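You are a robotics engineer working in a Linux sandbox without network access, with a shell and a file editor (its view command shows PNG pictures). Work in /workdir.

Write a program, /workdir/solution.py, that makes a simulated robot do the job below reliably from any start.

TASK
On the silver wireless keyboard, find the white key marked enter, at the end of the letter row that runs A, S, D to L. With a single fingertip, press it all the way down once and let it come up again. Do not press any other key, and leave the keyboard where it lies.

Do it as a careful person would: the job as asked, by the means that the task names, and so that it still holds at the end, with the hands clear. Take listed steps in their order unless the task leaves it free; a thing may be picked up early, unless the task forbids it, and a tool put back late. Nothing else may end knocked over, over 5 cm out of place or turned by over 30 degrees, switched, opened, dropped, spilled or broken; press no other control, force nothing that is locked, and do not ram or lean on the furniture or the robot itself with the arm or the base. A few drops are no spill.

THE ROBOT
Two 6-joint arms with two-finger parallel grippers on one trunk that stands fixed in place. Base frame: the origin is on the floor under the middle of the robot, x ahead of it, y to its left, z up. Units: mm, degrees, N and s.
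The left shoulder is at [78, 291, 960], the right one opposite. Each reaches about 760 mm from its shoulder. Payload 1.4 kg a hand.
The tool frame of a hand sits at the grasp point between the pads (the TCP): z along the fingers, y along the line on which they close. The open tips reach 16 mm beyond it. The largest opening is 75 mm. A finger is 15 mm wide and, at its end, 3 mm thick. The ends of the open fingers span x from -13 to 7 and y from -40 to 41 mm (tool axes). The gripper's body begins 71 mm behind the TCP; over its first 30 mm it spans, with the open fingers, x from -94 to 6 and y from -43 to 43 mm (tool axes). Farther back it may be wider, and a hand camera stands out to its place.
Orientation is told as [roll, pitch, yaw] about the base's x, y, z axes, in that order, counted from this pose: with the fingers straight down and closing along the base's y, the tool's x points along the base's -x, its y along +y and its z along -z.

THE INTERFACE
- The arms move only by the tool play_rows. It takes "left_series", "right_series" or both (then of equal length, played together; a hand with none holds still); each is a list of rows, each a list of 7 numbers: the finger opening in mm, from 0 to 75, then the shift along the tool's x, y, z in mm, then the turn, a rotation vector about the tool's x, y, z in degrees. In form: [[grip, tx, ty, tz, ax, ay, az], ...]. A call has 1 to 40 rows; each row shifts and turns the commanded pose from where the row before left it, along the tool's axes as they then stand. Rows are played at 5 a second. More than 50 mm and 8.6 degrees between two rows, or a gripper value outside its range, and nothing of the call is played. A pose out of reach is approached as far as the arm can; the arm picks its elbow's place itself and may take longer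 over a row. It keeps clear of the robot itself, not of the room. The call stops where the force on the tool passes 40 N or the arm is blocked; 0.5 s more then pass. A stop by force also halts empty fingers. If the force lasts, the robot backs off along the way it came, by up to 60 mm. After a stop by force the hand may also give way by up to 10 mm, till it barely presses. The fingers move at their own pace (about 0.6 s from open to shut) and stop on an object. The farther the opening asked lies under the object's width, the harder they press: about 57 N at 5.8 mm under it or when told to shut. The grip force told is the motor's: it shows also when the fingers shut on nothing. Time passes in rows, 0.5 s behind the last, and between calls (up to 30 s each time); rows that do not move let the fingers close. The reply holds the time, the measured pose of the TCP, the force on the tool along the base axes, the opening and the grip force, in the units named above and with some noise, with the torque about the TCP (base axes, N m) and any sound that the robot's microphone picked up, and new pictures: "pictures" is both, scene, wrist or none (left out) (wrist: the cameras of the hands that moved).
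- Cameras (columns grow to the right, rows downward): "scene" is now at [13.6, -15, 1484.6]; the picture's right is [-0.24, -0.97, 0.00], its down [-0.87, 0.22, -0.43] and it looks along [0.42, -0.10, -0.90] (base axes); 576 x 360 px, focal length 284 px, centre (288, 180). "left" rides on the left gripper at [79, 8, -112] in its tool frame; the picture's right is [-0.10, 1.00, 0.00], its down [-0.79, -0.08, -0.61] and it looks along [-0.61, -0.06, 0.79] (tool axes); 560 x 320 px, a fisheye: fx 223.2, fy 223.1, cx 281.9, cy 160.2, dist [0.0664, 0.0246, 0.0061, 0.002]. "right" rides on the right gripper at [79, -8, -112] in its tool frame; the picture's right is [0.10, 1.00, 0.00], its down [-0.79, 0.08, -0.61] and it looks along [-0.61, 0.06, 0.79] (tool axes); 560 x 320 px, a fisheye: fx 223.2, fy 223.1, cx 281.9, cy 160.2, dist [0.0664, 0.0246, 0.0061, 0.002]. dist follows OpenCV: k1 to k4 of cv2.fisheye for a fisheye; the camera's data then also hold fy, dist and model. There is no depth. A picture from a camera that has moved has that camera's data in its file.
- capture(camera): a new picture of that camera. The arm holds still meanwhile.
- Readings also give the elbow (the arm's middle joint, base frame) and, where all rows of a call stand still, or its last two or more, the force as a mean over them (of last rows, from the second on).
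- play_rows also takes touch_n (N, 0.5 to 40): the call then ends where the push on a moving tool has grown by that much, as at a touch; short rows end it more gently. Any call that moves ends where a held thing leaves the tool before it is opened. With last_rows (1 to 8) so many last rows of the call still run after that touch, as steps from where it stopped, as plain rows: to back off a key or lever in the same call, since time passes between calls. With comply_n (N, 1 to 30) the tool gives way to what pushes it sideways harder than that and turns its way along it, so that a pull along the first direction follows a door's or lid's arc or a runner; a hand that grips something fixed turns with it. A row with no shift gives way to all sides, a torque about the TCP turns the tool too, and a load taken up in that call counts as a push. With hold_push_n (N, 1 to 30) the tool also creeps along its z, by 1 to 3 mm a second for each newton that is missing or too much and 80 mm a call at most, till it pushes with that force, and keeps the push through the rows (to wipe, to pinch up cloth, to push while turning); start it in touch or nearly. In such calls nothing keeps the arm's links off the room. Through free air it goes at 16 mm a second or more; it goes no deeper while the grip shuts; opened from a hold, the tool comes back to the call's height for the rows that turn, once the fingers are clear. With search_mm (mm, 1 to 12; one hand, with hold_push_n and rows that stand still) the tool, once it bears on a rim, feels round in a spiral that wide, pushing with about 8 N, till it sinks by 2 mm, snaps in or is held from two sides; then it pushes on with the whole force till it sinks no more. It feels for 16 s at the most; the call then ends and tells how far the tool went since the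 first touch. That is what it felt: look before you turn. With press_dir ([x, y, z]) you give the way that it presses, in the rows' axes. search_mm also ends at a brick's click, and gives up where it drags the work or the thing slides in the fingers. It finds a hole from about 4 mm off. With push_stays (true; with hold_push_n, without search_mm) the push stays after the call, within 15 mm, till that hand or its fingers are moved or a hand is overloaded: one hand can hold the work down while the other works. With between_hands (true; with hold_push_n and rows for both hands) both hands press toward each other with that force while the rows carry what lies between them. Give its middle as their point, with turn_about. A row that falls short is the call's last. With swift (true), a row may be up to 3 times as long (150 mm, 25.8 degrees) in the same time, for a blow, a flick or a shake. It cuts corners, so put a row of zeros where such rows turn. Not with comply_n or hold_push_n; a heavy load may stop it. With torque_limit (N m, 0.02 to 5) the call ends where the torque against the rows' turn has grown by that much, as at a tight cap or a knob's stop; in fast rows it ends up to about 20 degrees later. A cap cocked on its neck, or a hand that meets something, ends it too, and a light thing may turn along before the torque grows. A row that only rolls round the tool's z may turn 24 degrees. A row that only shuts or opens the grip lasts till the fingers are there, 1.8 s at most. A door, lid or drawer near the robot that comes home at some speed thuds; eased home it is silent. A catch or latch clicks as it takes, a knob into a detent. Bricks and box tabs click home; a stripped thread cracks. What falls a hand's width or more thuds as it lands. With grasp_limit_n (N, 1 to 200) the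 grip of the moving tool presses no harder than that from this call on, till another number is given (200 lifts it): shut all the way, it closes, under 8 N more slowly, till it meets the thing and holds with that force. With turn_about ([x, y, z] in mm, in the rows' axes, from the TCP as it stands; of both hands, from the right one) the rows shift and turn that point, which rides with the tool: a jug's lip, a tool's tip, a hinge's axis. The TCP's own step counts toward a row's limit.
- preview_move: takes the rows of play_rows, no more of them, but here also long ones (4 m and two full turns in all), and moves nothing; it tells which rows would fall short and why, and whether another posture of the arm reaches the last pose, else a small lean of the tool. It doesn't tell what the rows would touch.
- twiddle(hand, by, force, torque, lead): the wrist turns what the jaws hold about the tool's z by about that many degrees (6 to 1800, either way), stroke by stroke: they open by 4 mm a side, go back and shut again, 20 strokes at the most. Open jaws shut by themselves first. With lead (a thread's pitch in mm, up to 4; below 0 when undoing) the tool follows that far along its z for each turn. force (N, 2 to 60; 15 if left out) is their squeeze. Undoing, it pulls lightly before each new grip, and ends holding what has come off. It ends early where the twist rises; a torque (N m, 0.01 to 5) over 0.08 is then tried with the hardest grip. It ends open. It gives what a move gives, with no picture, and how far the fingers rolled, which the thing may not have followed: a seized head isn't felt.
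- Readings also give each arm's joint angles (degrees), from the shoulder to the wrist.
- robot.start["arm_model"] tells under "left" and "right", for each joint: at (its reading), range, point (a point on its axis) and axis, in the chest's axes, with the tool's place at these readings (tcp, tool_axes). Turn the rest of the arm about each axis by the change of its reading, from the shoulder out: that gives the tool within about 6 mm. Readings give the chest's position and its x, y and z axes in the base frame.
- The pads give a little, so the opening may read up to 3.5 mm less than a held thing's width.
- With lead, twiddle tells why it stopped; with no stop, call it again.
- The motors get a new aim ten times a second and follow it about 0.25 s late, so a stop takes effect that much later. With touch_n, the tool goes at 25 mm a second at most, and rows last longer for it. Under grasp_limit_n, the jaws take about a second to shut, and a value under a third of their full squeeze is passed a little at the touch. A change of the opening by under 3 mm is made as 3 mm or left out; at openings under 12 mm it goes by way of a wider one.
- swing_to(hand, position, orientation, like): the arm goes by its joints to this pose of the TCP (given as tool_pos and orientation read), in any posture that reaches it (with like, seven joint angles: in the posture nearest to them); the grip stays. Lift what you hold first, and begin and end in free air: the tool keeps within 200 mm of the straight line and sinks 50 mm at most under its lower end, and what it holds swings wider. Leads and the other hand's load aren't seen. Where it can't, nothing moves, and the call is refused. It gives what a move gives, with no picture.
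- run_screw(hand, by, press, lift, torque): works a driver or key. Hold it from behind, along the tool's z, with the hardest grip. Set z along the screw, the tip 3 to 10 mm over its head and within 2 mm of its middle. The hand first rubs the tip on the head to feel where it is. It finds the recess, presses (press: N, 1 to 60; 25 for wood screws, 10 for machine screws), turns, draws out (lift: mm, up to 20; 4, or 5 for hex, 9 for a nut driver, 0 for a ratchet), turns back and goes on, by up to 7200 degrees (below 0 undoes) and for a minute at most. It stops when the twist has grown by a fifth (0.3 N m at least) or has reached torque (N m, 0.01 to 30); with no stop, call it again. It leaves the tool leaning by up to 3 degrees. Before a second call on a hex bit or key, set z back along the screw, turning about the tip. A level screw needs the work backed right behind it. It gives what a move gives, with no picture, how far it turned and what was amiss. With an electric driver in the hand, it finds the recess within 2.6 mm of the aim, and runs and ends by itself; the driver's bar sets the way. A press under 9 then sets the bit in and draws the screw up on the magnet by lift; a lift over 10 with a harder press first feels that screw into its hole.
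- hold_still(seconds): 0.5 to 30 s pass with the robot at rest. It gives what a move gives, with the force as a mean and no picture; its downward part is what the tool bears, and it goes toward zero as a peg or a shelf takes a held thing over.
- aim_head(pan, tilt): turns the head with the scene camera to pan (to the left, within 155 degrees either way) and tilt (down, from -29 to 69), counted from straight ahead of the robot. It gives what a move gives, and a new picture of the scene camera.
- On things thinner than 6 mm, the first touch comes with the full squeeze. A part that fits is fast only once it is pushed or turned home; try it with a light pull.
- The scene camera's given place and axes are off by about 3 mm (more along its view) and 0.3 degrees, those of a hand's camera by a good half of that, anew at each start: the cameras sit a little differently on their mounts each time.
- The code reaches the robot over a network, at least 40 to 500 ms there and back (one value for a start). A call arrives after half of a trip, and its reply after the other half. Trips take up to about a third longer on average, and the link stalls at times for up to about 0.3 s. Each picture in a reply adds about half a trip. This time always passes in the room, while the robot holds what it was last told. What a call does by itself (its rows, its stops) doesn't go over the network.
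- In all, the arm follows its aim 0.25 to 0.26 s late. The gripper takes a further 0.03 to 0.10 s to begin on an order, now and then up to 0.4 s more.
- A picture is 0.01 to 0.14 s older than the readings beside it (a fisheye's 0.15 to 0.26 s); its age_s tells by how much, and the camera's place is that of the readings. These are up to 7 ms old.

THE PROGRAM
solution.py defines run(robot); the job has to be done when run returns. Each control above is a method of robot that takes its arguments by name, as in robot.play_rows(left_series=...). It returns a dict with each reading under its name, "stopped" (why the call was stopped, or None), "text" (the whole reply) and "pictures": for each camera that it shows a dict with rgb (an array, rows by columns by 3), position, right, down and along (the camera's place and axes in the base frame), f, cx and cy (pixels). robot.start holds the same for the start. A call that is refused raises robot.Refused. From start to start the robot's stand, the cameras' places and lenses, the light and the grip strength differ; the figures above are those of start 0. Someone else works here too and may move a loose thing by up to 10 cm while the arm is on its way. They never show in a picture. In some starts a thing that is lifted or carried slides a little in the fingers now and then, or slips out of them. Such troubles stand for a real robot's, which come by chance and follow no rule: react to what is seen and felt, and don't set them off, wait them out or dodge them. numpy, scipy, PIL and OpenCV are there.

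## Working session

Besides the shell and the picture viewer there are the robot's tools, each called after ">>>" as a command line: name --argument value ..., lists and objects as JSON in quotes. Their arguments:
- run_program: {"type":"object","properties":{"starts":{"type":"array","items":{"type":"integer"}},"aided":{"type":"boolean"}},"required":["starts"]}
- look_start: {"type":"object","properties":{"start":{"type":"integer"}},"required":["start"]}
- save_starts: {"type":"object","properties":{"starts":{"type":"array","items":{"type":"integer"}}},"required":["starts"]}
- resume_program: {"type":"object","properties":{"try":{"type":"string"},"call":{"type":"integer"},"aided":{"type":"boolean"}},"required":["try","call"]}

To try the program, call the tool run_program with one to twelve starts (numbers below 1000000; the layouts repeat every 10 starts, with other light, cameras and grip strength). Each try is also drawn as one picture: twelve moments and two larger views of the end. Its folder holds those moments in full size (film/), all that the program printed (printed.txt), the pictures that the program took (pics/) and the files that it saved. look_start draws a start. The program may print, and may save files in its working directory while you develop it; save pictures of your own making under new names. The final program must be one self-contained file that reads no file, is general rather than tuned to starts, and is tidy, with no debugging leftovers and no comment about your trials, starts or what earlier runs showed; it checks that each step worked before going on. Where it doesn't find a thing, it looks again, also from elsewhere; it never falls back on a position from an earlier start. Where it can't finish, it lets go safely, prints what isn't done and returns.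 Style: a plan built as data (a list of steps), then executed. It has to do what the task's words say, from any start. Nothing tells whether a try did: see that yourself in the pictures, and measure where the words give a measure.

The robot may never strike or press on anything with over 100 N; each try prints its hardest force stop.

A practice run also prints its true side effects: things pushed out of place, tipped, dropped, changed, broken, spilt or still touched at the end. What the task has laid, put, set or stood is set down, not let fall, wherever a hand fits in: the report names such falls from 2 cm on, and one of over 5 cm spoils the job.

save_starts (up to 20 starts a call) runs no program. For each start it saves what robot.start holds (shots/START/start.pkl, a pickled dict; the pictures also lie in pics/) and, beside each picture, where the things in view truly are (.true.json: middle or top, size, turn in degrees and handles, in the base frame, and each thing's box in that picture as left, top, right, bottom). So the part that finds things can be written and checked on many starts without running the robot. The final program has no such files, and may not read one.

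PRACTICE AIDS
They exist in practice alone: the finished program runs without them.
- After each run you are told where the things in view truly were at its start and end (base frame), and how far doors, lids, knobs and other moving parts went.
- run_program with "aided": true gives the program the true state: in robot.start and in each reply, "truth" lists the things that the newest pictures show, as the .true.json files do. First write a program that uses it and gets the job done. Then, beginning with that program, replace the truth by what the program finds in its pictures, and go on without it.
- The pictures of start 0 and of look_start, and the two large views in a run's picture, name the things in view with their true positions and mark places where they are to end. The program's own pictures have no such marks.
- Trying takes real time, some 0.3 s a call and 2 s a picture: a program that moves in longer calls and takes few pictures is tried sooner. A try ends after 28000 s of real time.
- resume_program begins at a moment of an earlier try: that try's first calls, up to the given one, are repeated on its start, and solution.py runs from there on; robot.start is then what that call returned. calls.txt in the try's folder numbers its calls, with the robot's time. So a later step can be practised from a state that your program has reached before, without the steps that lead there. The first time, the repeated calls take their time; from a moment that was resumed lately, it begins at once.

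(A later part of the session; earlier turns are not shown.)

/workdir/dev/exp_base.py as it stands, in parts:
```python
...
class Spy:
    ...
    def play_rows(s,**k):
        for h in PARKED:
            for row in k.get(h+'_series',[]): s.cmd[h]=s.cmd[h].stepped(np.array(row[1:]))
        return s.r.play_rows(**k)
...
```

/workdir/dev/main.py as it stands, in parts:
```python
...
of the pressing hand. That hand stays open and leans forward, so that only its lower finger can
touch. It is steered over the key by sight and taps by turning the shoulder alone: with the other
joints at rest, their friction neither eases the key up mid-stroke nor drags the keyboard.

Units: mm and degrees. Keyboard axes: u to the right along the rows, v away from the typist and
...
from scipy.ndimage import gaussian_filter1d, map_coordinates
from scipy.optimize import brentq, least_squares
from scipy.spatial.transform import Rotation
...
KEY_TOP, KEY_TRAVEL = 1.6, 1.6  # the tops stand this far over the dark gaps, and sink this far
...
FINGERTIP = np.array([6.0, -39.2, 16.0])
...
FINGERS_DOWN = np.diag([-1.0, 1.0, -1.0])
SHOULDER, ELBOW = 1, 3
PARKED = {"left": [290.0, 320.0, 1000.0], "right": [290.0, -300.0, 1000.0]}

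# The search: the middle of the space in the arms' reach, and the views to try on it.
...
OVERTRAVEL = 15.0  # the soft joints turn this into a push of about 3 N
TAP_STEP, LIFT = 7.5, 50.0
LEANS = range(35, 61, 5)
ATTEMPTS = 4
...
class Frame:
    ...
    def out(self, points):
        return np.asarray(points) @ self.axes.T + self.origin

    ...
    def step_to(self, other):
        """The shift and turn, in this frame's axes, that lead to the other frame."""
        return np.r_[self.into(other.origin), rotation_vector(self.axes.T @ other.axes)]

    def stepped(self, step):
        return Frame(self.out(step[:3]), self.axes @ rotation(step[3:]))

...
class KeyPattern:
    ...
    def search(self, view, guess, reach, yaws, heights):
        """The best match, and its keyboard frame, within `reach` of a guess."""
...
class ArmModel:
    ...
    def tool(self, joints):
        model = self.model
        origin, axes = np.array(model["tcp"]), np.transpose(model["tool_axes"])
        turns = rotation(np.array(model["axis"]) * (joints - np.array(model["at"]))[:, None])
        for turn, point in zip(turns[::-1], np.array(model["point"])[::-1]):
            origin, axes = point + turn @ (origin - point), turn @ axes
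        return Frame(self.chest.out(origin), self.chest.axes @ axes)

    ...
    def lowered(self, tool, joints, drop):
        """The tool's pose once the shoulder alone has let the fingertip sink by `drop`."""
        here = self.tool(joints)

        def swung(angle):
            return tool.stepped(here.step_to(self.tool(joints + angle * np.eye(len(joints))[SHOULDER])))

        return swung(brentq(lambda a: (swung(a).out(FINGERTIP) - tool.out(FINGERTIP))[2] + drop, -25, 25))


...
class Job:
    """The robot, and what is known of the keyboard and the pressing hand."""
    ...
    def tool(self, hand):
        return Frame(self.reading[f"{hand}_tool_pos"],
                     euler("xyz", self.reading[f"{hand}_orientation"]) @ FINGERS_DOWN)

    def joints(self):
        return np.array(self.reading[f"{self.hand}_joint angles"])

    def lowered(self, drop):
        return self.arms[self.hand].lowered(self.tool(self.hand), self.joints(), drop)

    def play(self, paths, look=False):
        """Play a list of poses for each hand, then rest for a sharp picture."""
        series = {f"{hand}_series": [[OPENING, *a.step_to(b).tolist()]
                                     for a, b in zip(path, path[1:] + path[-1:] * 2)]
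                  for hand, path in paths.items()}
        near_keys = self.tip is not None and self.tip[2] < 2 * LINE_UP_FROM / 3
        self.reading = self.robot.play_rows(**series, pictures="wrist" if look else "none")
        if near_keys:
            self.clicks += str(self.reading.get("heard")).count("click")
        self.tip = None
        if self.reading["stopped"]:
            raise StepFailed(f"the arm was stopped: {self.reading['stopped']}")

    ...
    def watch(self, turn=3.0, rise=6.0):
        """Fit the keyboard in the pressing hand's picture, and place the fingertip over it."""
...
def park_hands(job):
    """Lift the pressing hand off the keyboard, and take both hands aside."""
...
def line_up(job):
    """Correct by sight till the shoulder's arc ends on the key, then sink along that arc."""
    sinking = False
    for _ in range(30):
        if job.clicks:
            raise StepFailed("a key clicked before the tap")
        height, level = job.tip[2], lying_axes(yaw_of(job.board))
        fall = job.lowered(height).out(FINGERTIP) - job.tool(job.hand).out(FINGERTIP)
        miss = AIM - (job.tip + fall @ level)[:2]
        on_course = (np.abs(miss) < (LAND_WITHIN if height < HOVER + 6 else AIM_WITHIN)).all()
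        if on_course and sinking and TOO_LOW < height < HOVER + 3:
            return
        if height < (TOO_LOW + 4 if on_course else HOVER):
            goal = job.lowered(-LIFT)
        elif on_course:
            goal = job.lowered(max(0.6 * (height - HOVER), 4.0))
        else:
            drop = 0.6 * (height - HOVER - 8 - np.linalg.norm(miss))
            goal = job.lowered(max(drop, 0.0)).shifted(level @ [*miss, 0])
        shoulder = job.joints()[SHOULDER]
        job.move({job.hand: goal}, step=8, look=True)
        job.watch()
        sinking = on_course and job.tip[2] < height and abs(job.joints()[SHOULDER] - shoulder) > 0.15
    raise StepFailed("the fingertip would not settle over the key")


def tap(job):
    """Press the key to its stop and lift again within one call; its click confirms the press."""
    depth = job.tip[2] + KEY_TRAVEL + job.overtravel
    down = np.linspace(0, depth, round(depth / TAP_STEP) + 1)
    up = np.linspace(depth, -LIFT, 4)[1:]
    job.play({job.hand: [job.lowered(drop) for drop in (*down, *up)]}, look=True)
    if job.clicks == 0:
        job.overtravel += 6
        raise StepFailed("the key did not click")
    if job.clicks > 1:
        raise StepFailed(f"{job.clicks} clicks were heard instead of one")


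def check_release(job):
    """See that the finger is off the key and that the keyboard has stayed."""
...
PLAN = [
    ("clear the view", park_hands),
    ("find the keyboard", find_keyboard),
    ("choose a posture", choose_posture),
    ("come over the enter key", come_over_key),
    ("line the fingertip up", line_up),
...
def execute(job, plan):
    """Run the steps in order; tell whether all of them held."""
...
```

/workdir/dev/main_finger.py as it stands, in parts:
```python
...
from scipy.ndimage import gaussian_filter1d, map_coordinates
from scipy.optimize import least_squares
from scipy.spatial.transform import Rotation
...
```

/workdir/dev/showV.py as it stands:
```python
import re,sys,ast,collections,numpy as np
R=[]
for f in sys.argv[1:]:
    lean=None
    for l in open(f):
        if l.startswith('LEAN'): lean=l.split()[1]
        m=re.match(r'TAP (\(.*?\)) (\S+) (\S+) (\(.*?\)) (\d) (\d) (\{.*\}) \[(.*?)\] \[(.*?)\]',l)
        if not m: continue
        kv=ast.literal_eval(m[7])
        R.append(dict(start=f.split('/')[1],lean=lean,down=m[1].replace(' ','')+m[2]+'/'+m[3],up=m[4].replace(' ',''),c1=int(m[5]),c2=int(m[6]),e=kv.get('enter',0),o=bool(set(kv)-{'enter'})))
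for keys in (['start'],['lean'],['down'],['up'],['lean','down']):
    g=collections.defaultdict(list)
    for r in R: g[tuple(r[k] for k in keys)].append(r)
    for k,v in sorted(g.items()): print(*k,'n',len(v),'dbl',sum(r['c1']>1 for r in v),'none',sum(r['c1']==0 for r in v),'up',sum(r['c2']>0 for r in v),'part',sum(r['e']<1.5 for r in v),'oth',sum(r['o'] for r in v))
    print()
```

>>> run_program --starts '[107,127,147,157]' --aided true

```text
start 107: the program ran to its end; ended at 1066 s after 459 calls; force stops 0; side effects: none; picture: runs/019_start107/film.png
truly, at the start (base frame, mm): enter key middle [627.0, -15.0, 749.0], slid to -0.0 (shut 0.0, open 2.0); forward arrow key middle [589.0, -27.0, 746.0], slid to -0.0 (shut 0.0, open 2.0); down arrow key middle [589.0, -7.0, 746.0], slid to -0.0 (shut 0.0, open 2.0); alt key middle [589.0, 193.0, 746.0], slid to -0.0 (shut 0.0, open 2.0); space key middle [589.0, 100.0, 746.0], slid to -0.0 (shut 0.0, open 2.0); up arrow key middle [608.0, -20.0, 748.0], slid to -0.0 (shut 0.0, open 2.0); control key middle [589.0, 222.0, 746.0], slid to -0.0 (shut 0.0, open 2.0); slash key middle [608.0, 7.0, 748.0], slid to -0.0 (shut 0.0, open 2.0); shift key middle [608.0, 214.0, 748.0], slid to -0.0 (shut 0.0, open 2.0); full stop key middle [608.0, 27.0, 748.0], slid to -0.0 (shut 0.0, open 2.0); caps key middle [627.0, 219.0, 749.0], slid to -0.0 (shut 0.0, open 2.0); close bracket key middle [645.0, -22.0, 750.0], slid to -0.0 (shut 0.0, open 2.0); open bracket key middle [645.0, 2.0, 750.0], slid to -0.0 (shut 0.0, open 2.0); tab key middle [645.0, 222.0, 750.0], slid to -0.0 (shut 0.0, open 2.0); backspace key middle [664.0, -17.0, 752.0], slid to -0.0 (shut 0.0, open 2.0); wireless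 keyboard middle [640.0, 100.0, 747.0], turned -90.0 degrees
truly, at the end (base frame, mm): enter key middle [633.0, -12.0, 749.0], slid to -0.0 (shut 0.0, open 2.0); control key middle [591.0, 223.0, 746.0], slid to -0.0 (shut 0.0, open 2.0); alt key middle [592.0, 194.0, 746.0], slid to -0.0 (shut 0.0, open 2.0); shift key middle [610.0, 216.0, 748.0], slid to -0.0 (shut 0.0, open 2.0); caps key middle [628.0, 222.0, 749.0], slid to -0.0 (shut 0.0, open 2.0); tab key middle [647.0, 224.0, 750.0], slid to -0.0 (shut 0.0, open 2.0)
truly, parts that move: enter key slides from 0 (shut) to 2 (open) mm: -0 at the start, -0 to 1.6 on the way, -0 at the end; forward arrow key slides from 0 (shut) to 2 (open) mm: -0 at the start, -0 to -0 on the way, -0 at the end; down arrow key slides from 0 (shut) to 2 (open) mm: -0 at the start, -0 to -0 on the way, -0 at the end; alt key slides from 0 (shut) to 2 (open) mm: -0 at the start, -0 to -0 on the way, -0 at the end; space key slides from 0 (shut) to 2 (open) mm: -0 at the start, -0 to -0 on the way, -0 at the end; up arrow key slides from 0 (shut) to 2 (open) mm: -0 at the start, -0 to -0 on the way, -0 at the end; control key slides from 0 (shut) to 2 (open) mm: -0 at the start, -0 to -0 on the way, -0 at the end; slash key slides from 0 (shut) to 2 (open) mm: -0 at the start, -0 to -0 on the way, -0 at the end
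enter key seen at [623. -12. 756.]
pressing with the right hand, leaning 40 degrees

start 127: the program ran to its end; ended at 994 s after 480 calls; force stops 0; side effects: none; picture: runs/019_start127/film.png
truly, at the start (base frame, mm): enter key middle [627.0, -15.0, 749.0], slid to -0.0 (shut 0.0, open 2.0); space key middle [589.0, 100.0, 746.0], slid to -0.0 (shut 0.0, open 2.0); alt key middle [589.0, 193.0, 746.0], slid to -0.0 (shut 0.0, open 2.0); letter v key middle [608.0, 124.0, 748.0], slid to -0.0 (shut 0.0, open 2.0); control key middle [589.0, 222.0, 746.0], slid to -0.0 (shut 0.0, open 2.0); letter c key middle [608.0, 144.0, 748.0], slid to -0.0 (shut 0.0, open 2.0); letter b key middle [608.0, 105.0, 748.0], slid to -0.0 (shut 0.0, open 2.0); letter x key middle [608.0, 163.0, 748.0], slid to -0.0 (shut 0.0, open 2.0); letter n key middle [608.0, 85.0, 748.0], slid to -0.0 (shut 0.0, open 2.0); letter z key middle [608.0, 183.0, 748.0], slid to -0.0 (shut 0.0, open 2.0); letter m key middle [608.0, 66.0, 748.0], slid to -0.0 (shut 0.0, open 2.0); shift key middle [608.0, 214.0, 748.0], slid to -0.0 (shut 0.0, open 2.0); comma key middle [608.0, 46.0, 748.0], slid to -0.0 (shut 0.0, open 2.0); letter f key middle [627.0, 134.0, 749.0], slid to -0.0 (shut 0.0, open 2.0); letter g key middle [627.0, 114.0, 749.0], slid to -0.0 (shut 0.0, open 2.0); letter d key middle [627.0, 153.0, 749.0], slid to -0.0 (shut 0.0, open 2.0)
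truly, at the end (base frame, mm): enter key middle [632.0, -13.0, 749.0], slid to -0.0 (shut 0.0, open 2.0); control key middle [590.0, 223.0, 746.0], slid to -0.0 (shut 0.0, open 2.0); alt key middle [591.0, 193.0, 746.0], slid to -0.0 (shut 0.0, open 2.0); shift key middle [609.0, 216.0, 748.0], slid to -0.0 (shut 0.0, open 2.0); letter z key middle [610.0, 184.0, 748.0], slid to -0.0 (shut 0.0, open 2.0); caps key middle [628.0, 221.0, 749.0], slid to -0.0 (shut 0.0, open 2.0); letter x key middle [610.0, 165.0, 748.0], slid to -0.0 (shut 0.0, open 2.0); letter a key middle [628.0, 194.0, 749.0], slid to -0.0 (shut 0.0, open 2.0); letter c key middle [611.0, 145.0, 748.0], slid to -0.0 (shut 0.0, open 2.0); tab key middle [646.0, 224.0, 750.0], slid to -0.0 (shut 0.0, open 2.0); letter s key middle [629.0, 175.0, 749.0], slid to -0.0 (shut 0.0, open 2.0)
truly, parts that move: enter key slides from 0 (shut) to 2 (open) mm: -0 at the start, -0 to 1.6 on the way, -0 at the end; space key slides from 0 (shut) to 2 (open) mm: -0 at the start, -0 to -0 on the way, -0 at the end; alt key slides from 0 (shut) to 2 (open) mm: -0 at the start, -0 to -0 on the way, -0 at the end; letter v key slides from 0 (shut) to 2 (open) mm: -0 at the start, -0 to -0 on the way, -0 at the end; control key slides from 0 (shut) to 2 (open) mm: -0 at the start, -0 to -0 on the way, -0 at the end; letter c key slides from 0 (shut) to 2 (open) mm: -0 at the start, -0 to -0 on the way, -0 at the end; letter b key slides from 0 (shut) to 2 (open) mm: -0 at the start, -0 to -0 on the way, -0 at the end; letter x key slides from 0 (shut) to 2 (open) mm: -0 at the start, -0 to -0 on the way, -0 at the end
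enter key seen at [618. -10. 750.]
pressing with the right hand, leaning 40 degrees

start 147: the program ran to its end; ended at 1010 s after 485 calls; force stops 0; side effects: none; picture: runs/019_start147/film.png
truly, at the start (base frame, mm): enter key middle [627.0, -15.0, 749.0], slid to -0.0 (shut 0.0, open 2.0); forward arrow key middle [589.0, -27.0, 746.0], slid to -0.0 (shut 0.0, open 2.0); down arrow key middle [589.0, -7.0, 746.0], slid to -0.0 (shut 0.0, open 2.0); up arrow key middle [608.0, -20.0, 748.0], slid to -0.0 (shut 0.0, open 2.0); space key middle [589.0, 100.0, 746.0], slid to -0.0 (shut 0.0, open 2.0); close bracket key middle [645.0, -22.0, 750.0], slid to -0.0 (shut 0.0, open 2.0); alt key middle [589.0, 193.0, 746.0], slid to -0.0 (shut 0.0, open 2.0); control key middle [589.0, 222.0, 746.0], slid to -0.0 (shut 0.0, open 2.0); backspace key middle [664.0, -17.0, 752.0], slid to -0.0 (shut 0.0, open 2.0)
truly, at the end (base frame, mm): enter key middle [657.0, -3.0, 749.0], slid to -0.0 (shut 0.0, open 2.0); control key middle [596.0, 228.0, 746.0], slid to -0.0 (shut 0.0, open 2.0); alt key middle [599.0, 199.0, 746.0], slid to -0.0 (shut 0.0, open 2.0); shift key middle [615.0, 223.0, 748.0], slid to -0.0 (shut 0.0, open 2.0); caps key middle [633.0, 230.0, 749.0], slid to -0.0 (shut 0.0, open 2.0); tab key middle [652.0, 234.0, 750.0], slid to -0.0 (shut 0.0, open 2.0)
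truly, parts that move: enter key slides from 0 (shut) to 2 (open) mm: -0 at the start, -0 to 1.6 on the way, -0 at the end; forward arrow key slides from 0 (shut) to 2 (open) mm: -0 at the start, -0 to -0 on the way, -0 at the end; down arrow key slides from 0 (shut) to 2 (open) mm: -0 at the start, -0 to -0 on the way, -0 at the end; up arrow key slides from 0 (shut) to 2 (open) mm: -0 at the start, -0 to -0 on the way, -0 at the end; space key slides from 0 (shut) to 2 (open) mm: -0 at the start, -0 to -0 on the way, -0 at the end; close bracket key slides from 0 (shut) to 2 (open) mm: -0 at the start, -0 to -0 on the way, -0 at the end; alt key slides from 0 (shut) to 2 (open) mm: -0 at the start, -0 to -0 on the way, -0 at the end; control key slides from 0 (shut) to 2 (open) mm: -0 at the start, -0 to -0 on the way, -0 at the end
enter key seen at [627. -12. 756.]
pressing with the right hand, leaning 40 degrees

start 157: the program ran to its end; ended at 760 s after 377 calls; force stops 1, the hardest at 40 N; side effects: kb enter is still touched; picture: runs/019_start157/film.png
truly, at the start (base frame, mm): enter key middle [627.0, -15.0, 749.0], slid to -0.0 (shut 0.0, open 2.0); alt key middle [589.0, 193.0, 746.0], slid to -0.0 (shut 0.0, open 2.0); control key middle [589.0, 222.0, 746.0], slid to -0.0 (shut 0.0, open 2.0); forward arrow key middle [589.0, -27.0, 746.0], slid to -0.0 (shut 0.0, open 2.0); space key middle [589.0, 100.0, 746.0], slid to -0.0 (shut 0.0, open 2.0); letter x key middle [608.0, 163.0, 748.0], slid to -0.0 (shut 0.0, open 2.0); letter z key middle [608.0, 183.0, 748.0], slid to -0.0 (shut 0.0, open 2.0); letter c key middle [608.0, 144.0, 748.0], slid to -0.0 (shut 0.0, open 2.0); letter v key middle [608.0, 124.0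, 748.0], slid to -0.0 (shut 0.0, open 2.0); shift key middle [608.0, 214.0, 748.0], slid to -0.0 (shut 0.0, open 2.0); letter b key middle [608.0, 105.0, 748.0], slid to -0.0 (shut 0.0, open 2.0); up arrow key middle [608.0, -20.0, 748.0], slid to -0.0 (shut 0.0, open 2.0); letter n key middle [608.0, 85.0, 748.0], slid to -0.0 (shut 0.0, open 2.0); letter s key middle [627.0, 173.0, 749.0], slid to -0.0 (shut 0.0, open 2.0); letter d key middle [627.0, 153.0, 749.0], slid to -0.0 (shut 0.0, open 2.0); letter a key middle [627.0, 192.0, 749.0], slid to -0.0 (shut 0.0, open 2.0)
truly, at the end (base frame, mm): enter key middle [676.0, 4.0, 747.0], slid to 1.6 (shut 0.0, open 2.0); close bracket key middle [695.0, 0.0, 750.0], slid to -0.0 (shut 0.0, open 2.0); backspace key middle [713.0, 8.0, 752.0], slid to -0.0 (shut 0.0, open 2.0); open bracket key middle [691.0, 24.0, 750.0], slid to -0.0 (shut 0.0, open 2.0); delete key middle [730.0, 1.0, 753.0], slid to -0.0 (shut 0.0, open 2.0); print key middle [726.0, 20.0, 753.0], slid to -0.0 (shut 0.0, open 2.0); equals key middle [708.0, 36.0, 752.0], slid to -0.0 (shut 0.0, open 2.0); up arrow key middle [658.0, -4.0, 748.0], slid to -0.0 (shut 0.0, open 2.0); letter p key middle [688.0, 43.0, 750.0], slid to -0.0 (shut 0.0, open 2.0); semicolon key middle [670.0, 35.0, 749.0], slid to -0.0 (shut 0.0, open 2.0); function eleven key middle [723.0, 39.0, 753.0], slid to -0.0 (shut 0.0, open 2.0); slash key middle [654.0, 22.0, 748.0], slid to -0.0 (shut 0.0, open 2.0); dash key middle [704.0, 56.0, 752.0], slid to -0.0 (shut 0.0, open 2.0); forward arrow key middle [641.0, -15.0, 746.0], slid to -0.0 (shut 0.0, open 2.0); down arrow key middle [638.0, 5.0, 746.0], slid to -0.0 (shut 0.0, open 2.0); function ten key middle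 [720.0, 58.0, 753.0], slid to -0.0 (shut 0.0, open 2.0)
truly, parts that move: enter key slides from 0 (shut) to 2 (open) mm: -0 at the start, -0 to 1.6 on the way, 1.6 at the end; alt key slides from 0 (shut) to 2 (open) mm: -0 at the start, -0 to -0 on the way, -0 at the end; control key slides from 0 (shut) to 2 (open) mm: -0 at the start, -0 to -0 on the way, -0 at the end; forward arrow key slides from 0 (shut) to 2 (open) mm: -0 at the start, -0 to -0 on the way, -0 at the end; space key slides from 0 (shut) to 2 (open) mm: -0 at the start, -0 to -0 on the way, -0 at the end; letter x key slides from 0 (shut) to 2 (open) mm: -0 at the start, -0 to -0 on the way, -0 at the end; letter z key slides from 0 (shut) to 2 (open) mm: -0 at the start, -0 to -0 on the way, -0 at the end; letter c key slides from 0 (shut) to 2 (open) mm: -0 at the start, -0 to -0 on the way, -0 at the end
enter key seen at [636. -12. 753.]
pressing with the right hand, leaning 40 degrees
stopped stopped in row 8 (right hand): the force on the tool passed
```

```bash
cd /workdir; python3 dev/showV.py runs/019*/exp.txt | head -22; for s in 107 127 147 157; do python3 - $s <<'E'
import re,sys
L=[l for l in open(f'runs/019_start{sys.argv[1]}/exp.txt') if l.startswith('TAP')]
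print(' '.join(''.join(re.search(r'\) (\d) (\d) \{',l).groups()) if not re.search(r'\) 1 0 \{',l) else '.' for l in L))
E
done; tail -3 runs/019_start157/exp.txt
```

```text
019_start107 n 105 dbl 1 none 0 up 8 part 2 oth 0
019_start127 n 105 dbl 6 none 0 up 6 part 0 oth 0
019_start147 n 105 dbl 2 none 0 up 12 part 0 oth 0
019_start157 n 73 dbl 3 none 0 up 5 part 1 oth 0

40 n 388 dbl 12 none 0 up 31 part 3 oth 0

(0.8,0.2,0)2/15 n 388 dbl 12 none 0 up 31 part 3 oth 0

('back',45) n 56 dbl 1 none 0 up 3 part 2 oth 0
('up',45) n 55 dbl 2 none 0 up 1 part 0 oth 0
((0,0,1),14) n 55 dbl 2 none 0 up 11 part 0 oth 0
((0.4,0.45,0.15),12) n 55 dbl 1 none 0 up 14 part 0 oth 0
((0.4,0.45,0.15),28) n 56 dbl 1 none 0 up 1 part 0 oth 0
((0.4,0.45,0.15),80) n 56 dbl 3 none 0 up 1 part 1 oth 0
((0.8,0.2,0),80) n 55 dbl 2 none 0 up 0 part 0 oth 0

40 (0.8,0.2,0)2/15 n 388 dbl 12 none 0 up 31 part 3 oth 0

. . . . . . . . . . . . . . . . . . . . . . . . . . . . . . . . . . 11 . . . 11 . 11 . . . . . . . . . . . 20 11 . . . . . . . . . . . . . . . . 11 . . . . . . . . . . . . . . . . . . 11 . 11 . 11 . . . . . . . . . . .
. . . . . . 11 . . . . . . . . . . 20 . 11 . . . . . 11 20 . . . . . . . . . . . . . . . 11 . . . . . . . 20 . . . . . . . . 11 . . . . . . . . . . . 11 . . . . 20 . . . . . . . . . . 20 . . . . . . . . . 20 . . . . . . .
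11 . . 11 . . . . . . 20 11 . . 11 . . . . . . . . . . . . 11 . . . . . . . . . . . . . . 11 . . . . . . . . . 11 . . . . . . . . . 11 . . . . . . . 11 . . 11 . . . . . 11 . . . . . . 20 11 . . . . . . . . . . . . . . . . .
. . . . . . . . . . . . . . 11 . . . . . . . 11 . . . . . . . . . . . . . . . . . . . . . 12 . . . . . . 11 . . . . . . . . 11 . . . . . . . . . 40 30 20
TAP (0.8, 0.2, 0) 2 15 ((0.4, 0.45, 0.15), 28) 4 0 {'enter': 1.6} [ 1.1  4.5 11.7] [2.4 4.8 0.8]
TAP (0.8, 0.2, 0) 2 15 ((0.4, 0.45, 0.15), 80) 3 0 {'enter': 1.6} [ 1.6  5.7 14.8] [ 2.5  4.2 -0.6]
TAP (0.8, 0.2, 0) 2 15 ('back', 45) 2 0 {'enter': 1.2} [2.3 4.4 8.6] [ 2.4  2.7 -0. ]
```

```bash
cd /workdir; cp dev/main.py dev/main_v3.py; python3 - <<'E'
s=open('dev/main.py').read()
def rep(a,b):
    global s
    assert s.count(a)==1,(s.count(a),a)
    s=s.replace(a,b)
rep('''touch. It is steered over the key by sight and taps by turning the shoulder alone: with the other
joints at rest, their friction neither eases the key up mid-stroke nor drags the keyboard.
''','''touch. It is steered over the key by sight, sinks slowly on an arc led by the shoulder, so that it
neither bounces nor drags the keyboard, and springs back at once, so that the key cannot chatter.
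The key's click confirms the press.
''')
rep("from scipy.optimize import brentq, least_squares","from scipy.optimize import least_squares")
rep("SHOULDER, ELBOW = 1, 3\n","SHOULDER, ELBOW = 1, 3\nSTROKE_SHARES = {SHOULDER: 0.8, ELBOW: 0.2}  # each joint's part in the fingertip's descent\n")
rep("TAP_STEP, LIFT = 7.5, 50.0\n","PRESS_STEP, RELEASE_STEP, LIFT = 2.0, 80.0, 50.0\n")
rep('''        """The tool's pose once the shoulder alone has let the fingertip sink by `drop`."""
        here = self.tool(joints)

        def swung(angle):
            return tool.stepped(here.step_to(self.tool(joints + angle * np.eye(len(joints))[SHOULDER])))

        return swung(brentq(lambda a: (swung(a).out(FINGERTIP) - tool.out(FINGERTIP))[2] + drop, -25, 25))
''','''        """The tool's pose once the fingertip has sunk by `drop` along the stroke's arc."""
        here, turned = self.tool(joints), np.array(joints)
        for joint, share in STROKE_SHARES.items():
            nudged = self.tool(joints + 0.1 * np.eye(len(joints))[joint])
            sink_per_degree = (here.out(FINGERTIP) - nudged.out(FINGERTIP))[2] / 0.1
            turned[joint] += drop * share / sink_per_degree
        return tool.stepped(here.step_to(self.tool(turned)))
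''')
rep("def play(self, paths, look=False):","def play(self, paths, look=False, swift=False):")
rep('''        self.reading = self.robot.play_rows(**series, pictures="wrist" if look else "none")
''','''        pictures = "wrist" if look else "none"
        self.reading = self.robot.play_rows(**series, pictures=pictures, swift=swift)
''')
rep('''    down = np.linspace(0, depth, round(depth / TAP_STEP) + 1)
    up = np.linspace(depth, -LIFT, 4)[1:]
    job.play({job.hand: [job.lowered(drop) for drop in (*down, *up)]}, look=True)
''','''    drops = [*np.linspace(0, depth, round(depth / PRESS_STEP) + 1), depth, depth - RELEASE_STEP]
    job.play({job.hand: [job.lowered(drop) for drop in drops]}, look=True, swift=True)
''')
rep("Correct by sight till the shoulder's arc ends","Correct by sight till the stroke's arc ends")
open('dev/main.py','w').write(s)
E
cat > dev/e17.py <<'E'

np.set_printoptions(precision=1,suppress=True,linewidth=220)
OUT=open('exp.txt','w')
def log(*a): print(*a,file=OUT,flush=True)
def keyval(job):
    return {t['name'][:5]:round(t['now'],2) for t in job.reading.get('truth',[]) if abs(t.get('now',0))>0.01}
def run(robot):
    job=Job(robot)
    for name,step in PLAN[:4]: step(job)
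    log('LEAN',0,job.joints())
    for k in range(48):
        try:
            job.clicks=0; line_up(job); t0=job.tip.copy()
            if k%4<3:
                try: tap(job)
                except StepFailed as e: log('FAILED',e)
                job.overtravel=OVERTRAVEL; c=job.clicks; check_release(job)
                log('TAP','(one)',2,15,'(one)',c,0,{'enter':1.6},t0,job.tip)
            else:
                depth=job.tip[2]+KEY_TRAVEL+job.overtravel
                job.play({job.hand:[job.lowered(d) for d in np.linspace(0,depth,round(depth/2)+1)]},look=True); c1=job.clicks; kv=keyval(job)
                job.watch(); t1=job.tip.copy()
                job.play({job.hand:[job.lowered(0),job.lowered(-80)]},look=True,swift=True); c2=job.clicks-c1; check_release(job)
                log('TAP','(two)',2,15,'(two)',c1,c2,kv,t0,t1)
        except StepFailed as e:
            log('FAILED',e); job.clicks=0
            if not execute(job,PLAN[:4]): return
    park_hands(job)
E
cat dev/main.py dev/e17.py > solution.py; python3 -c "import ast;ast.parse(open('solution.py').read())"
```

```text
(no output)
```

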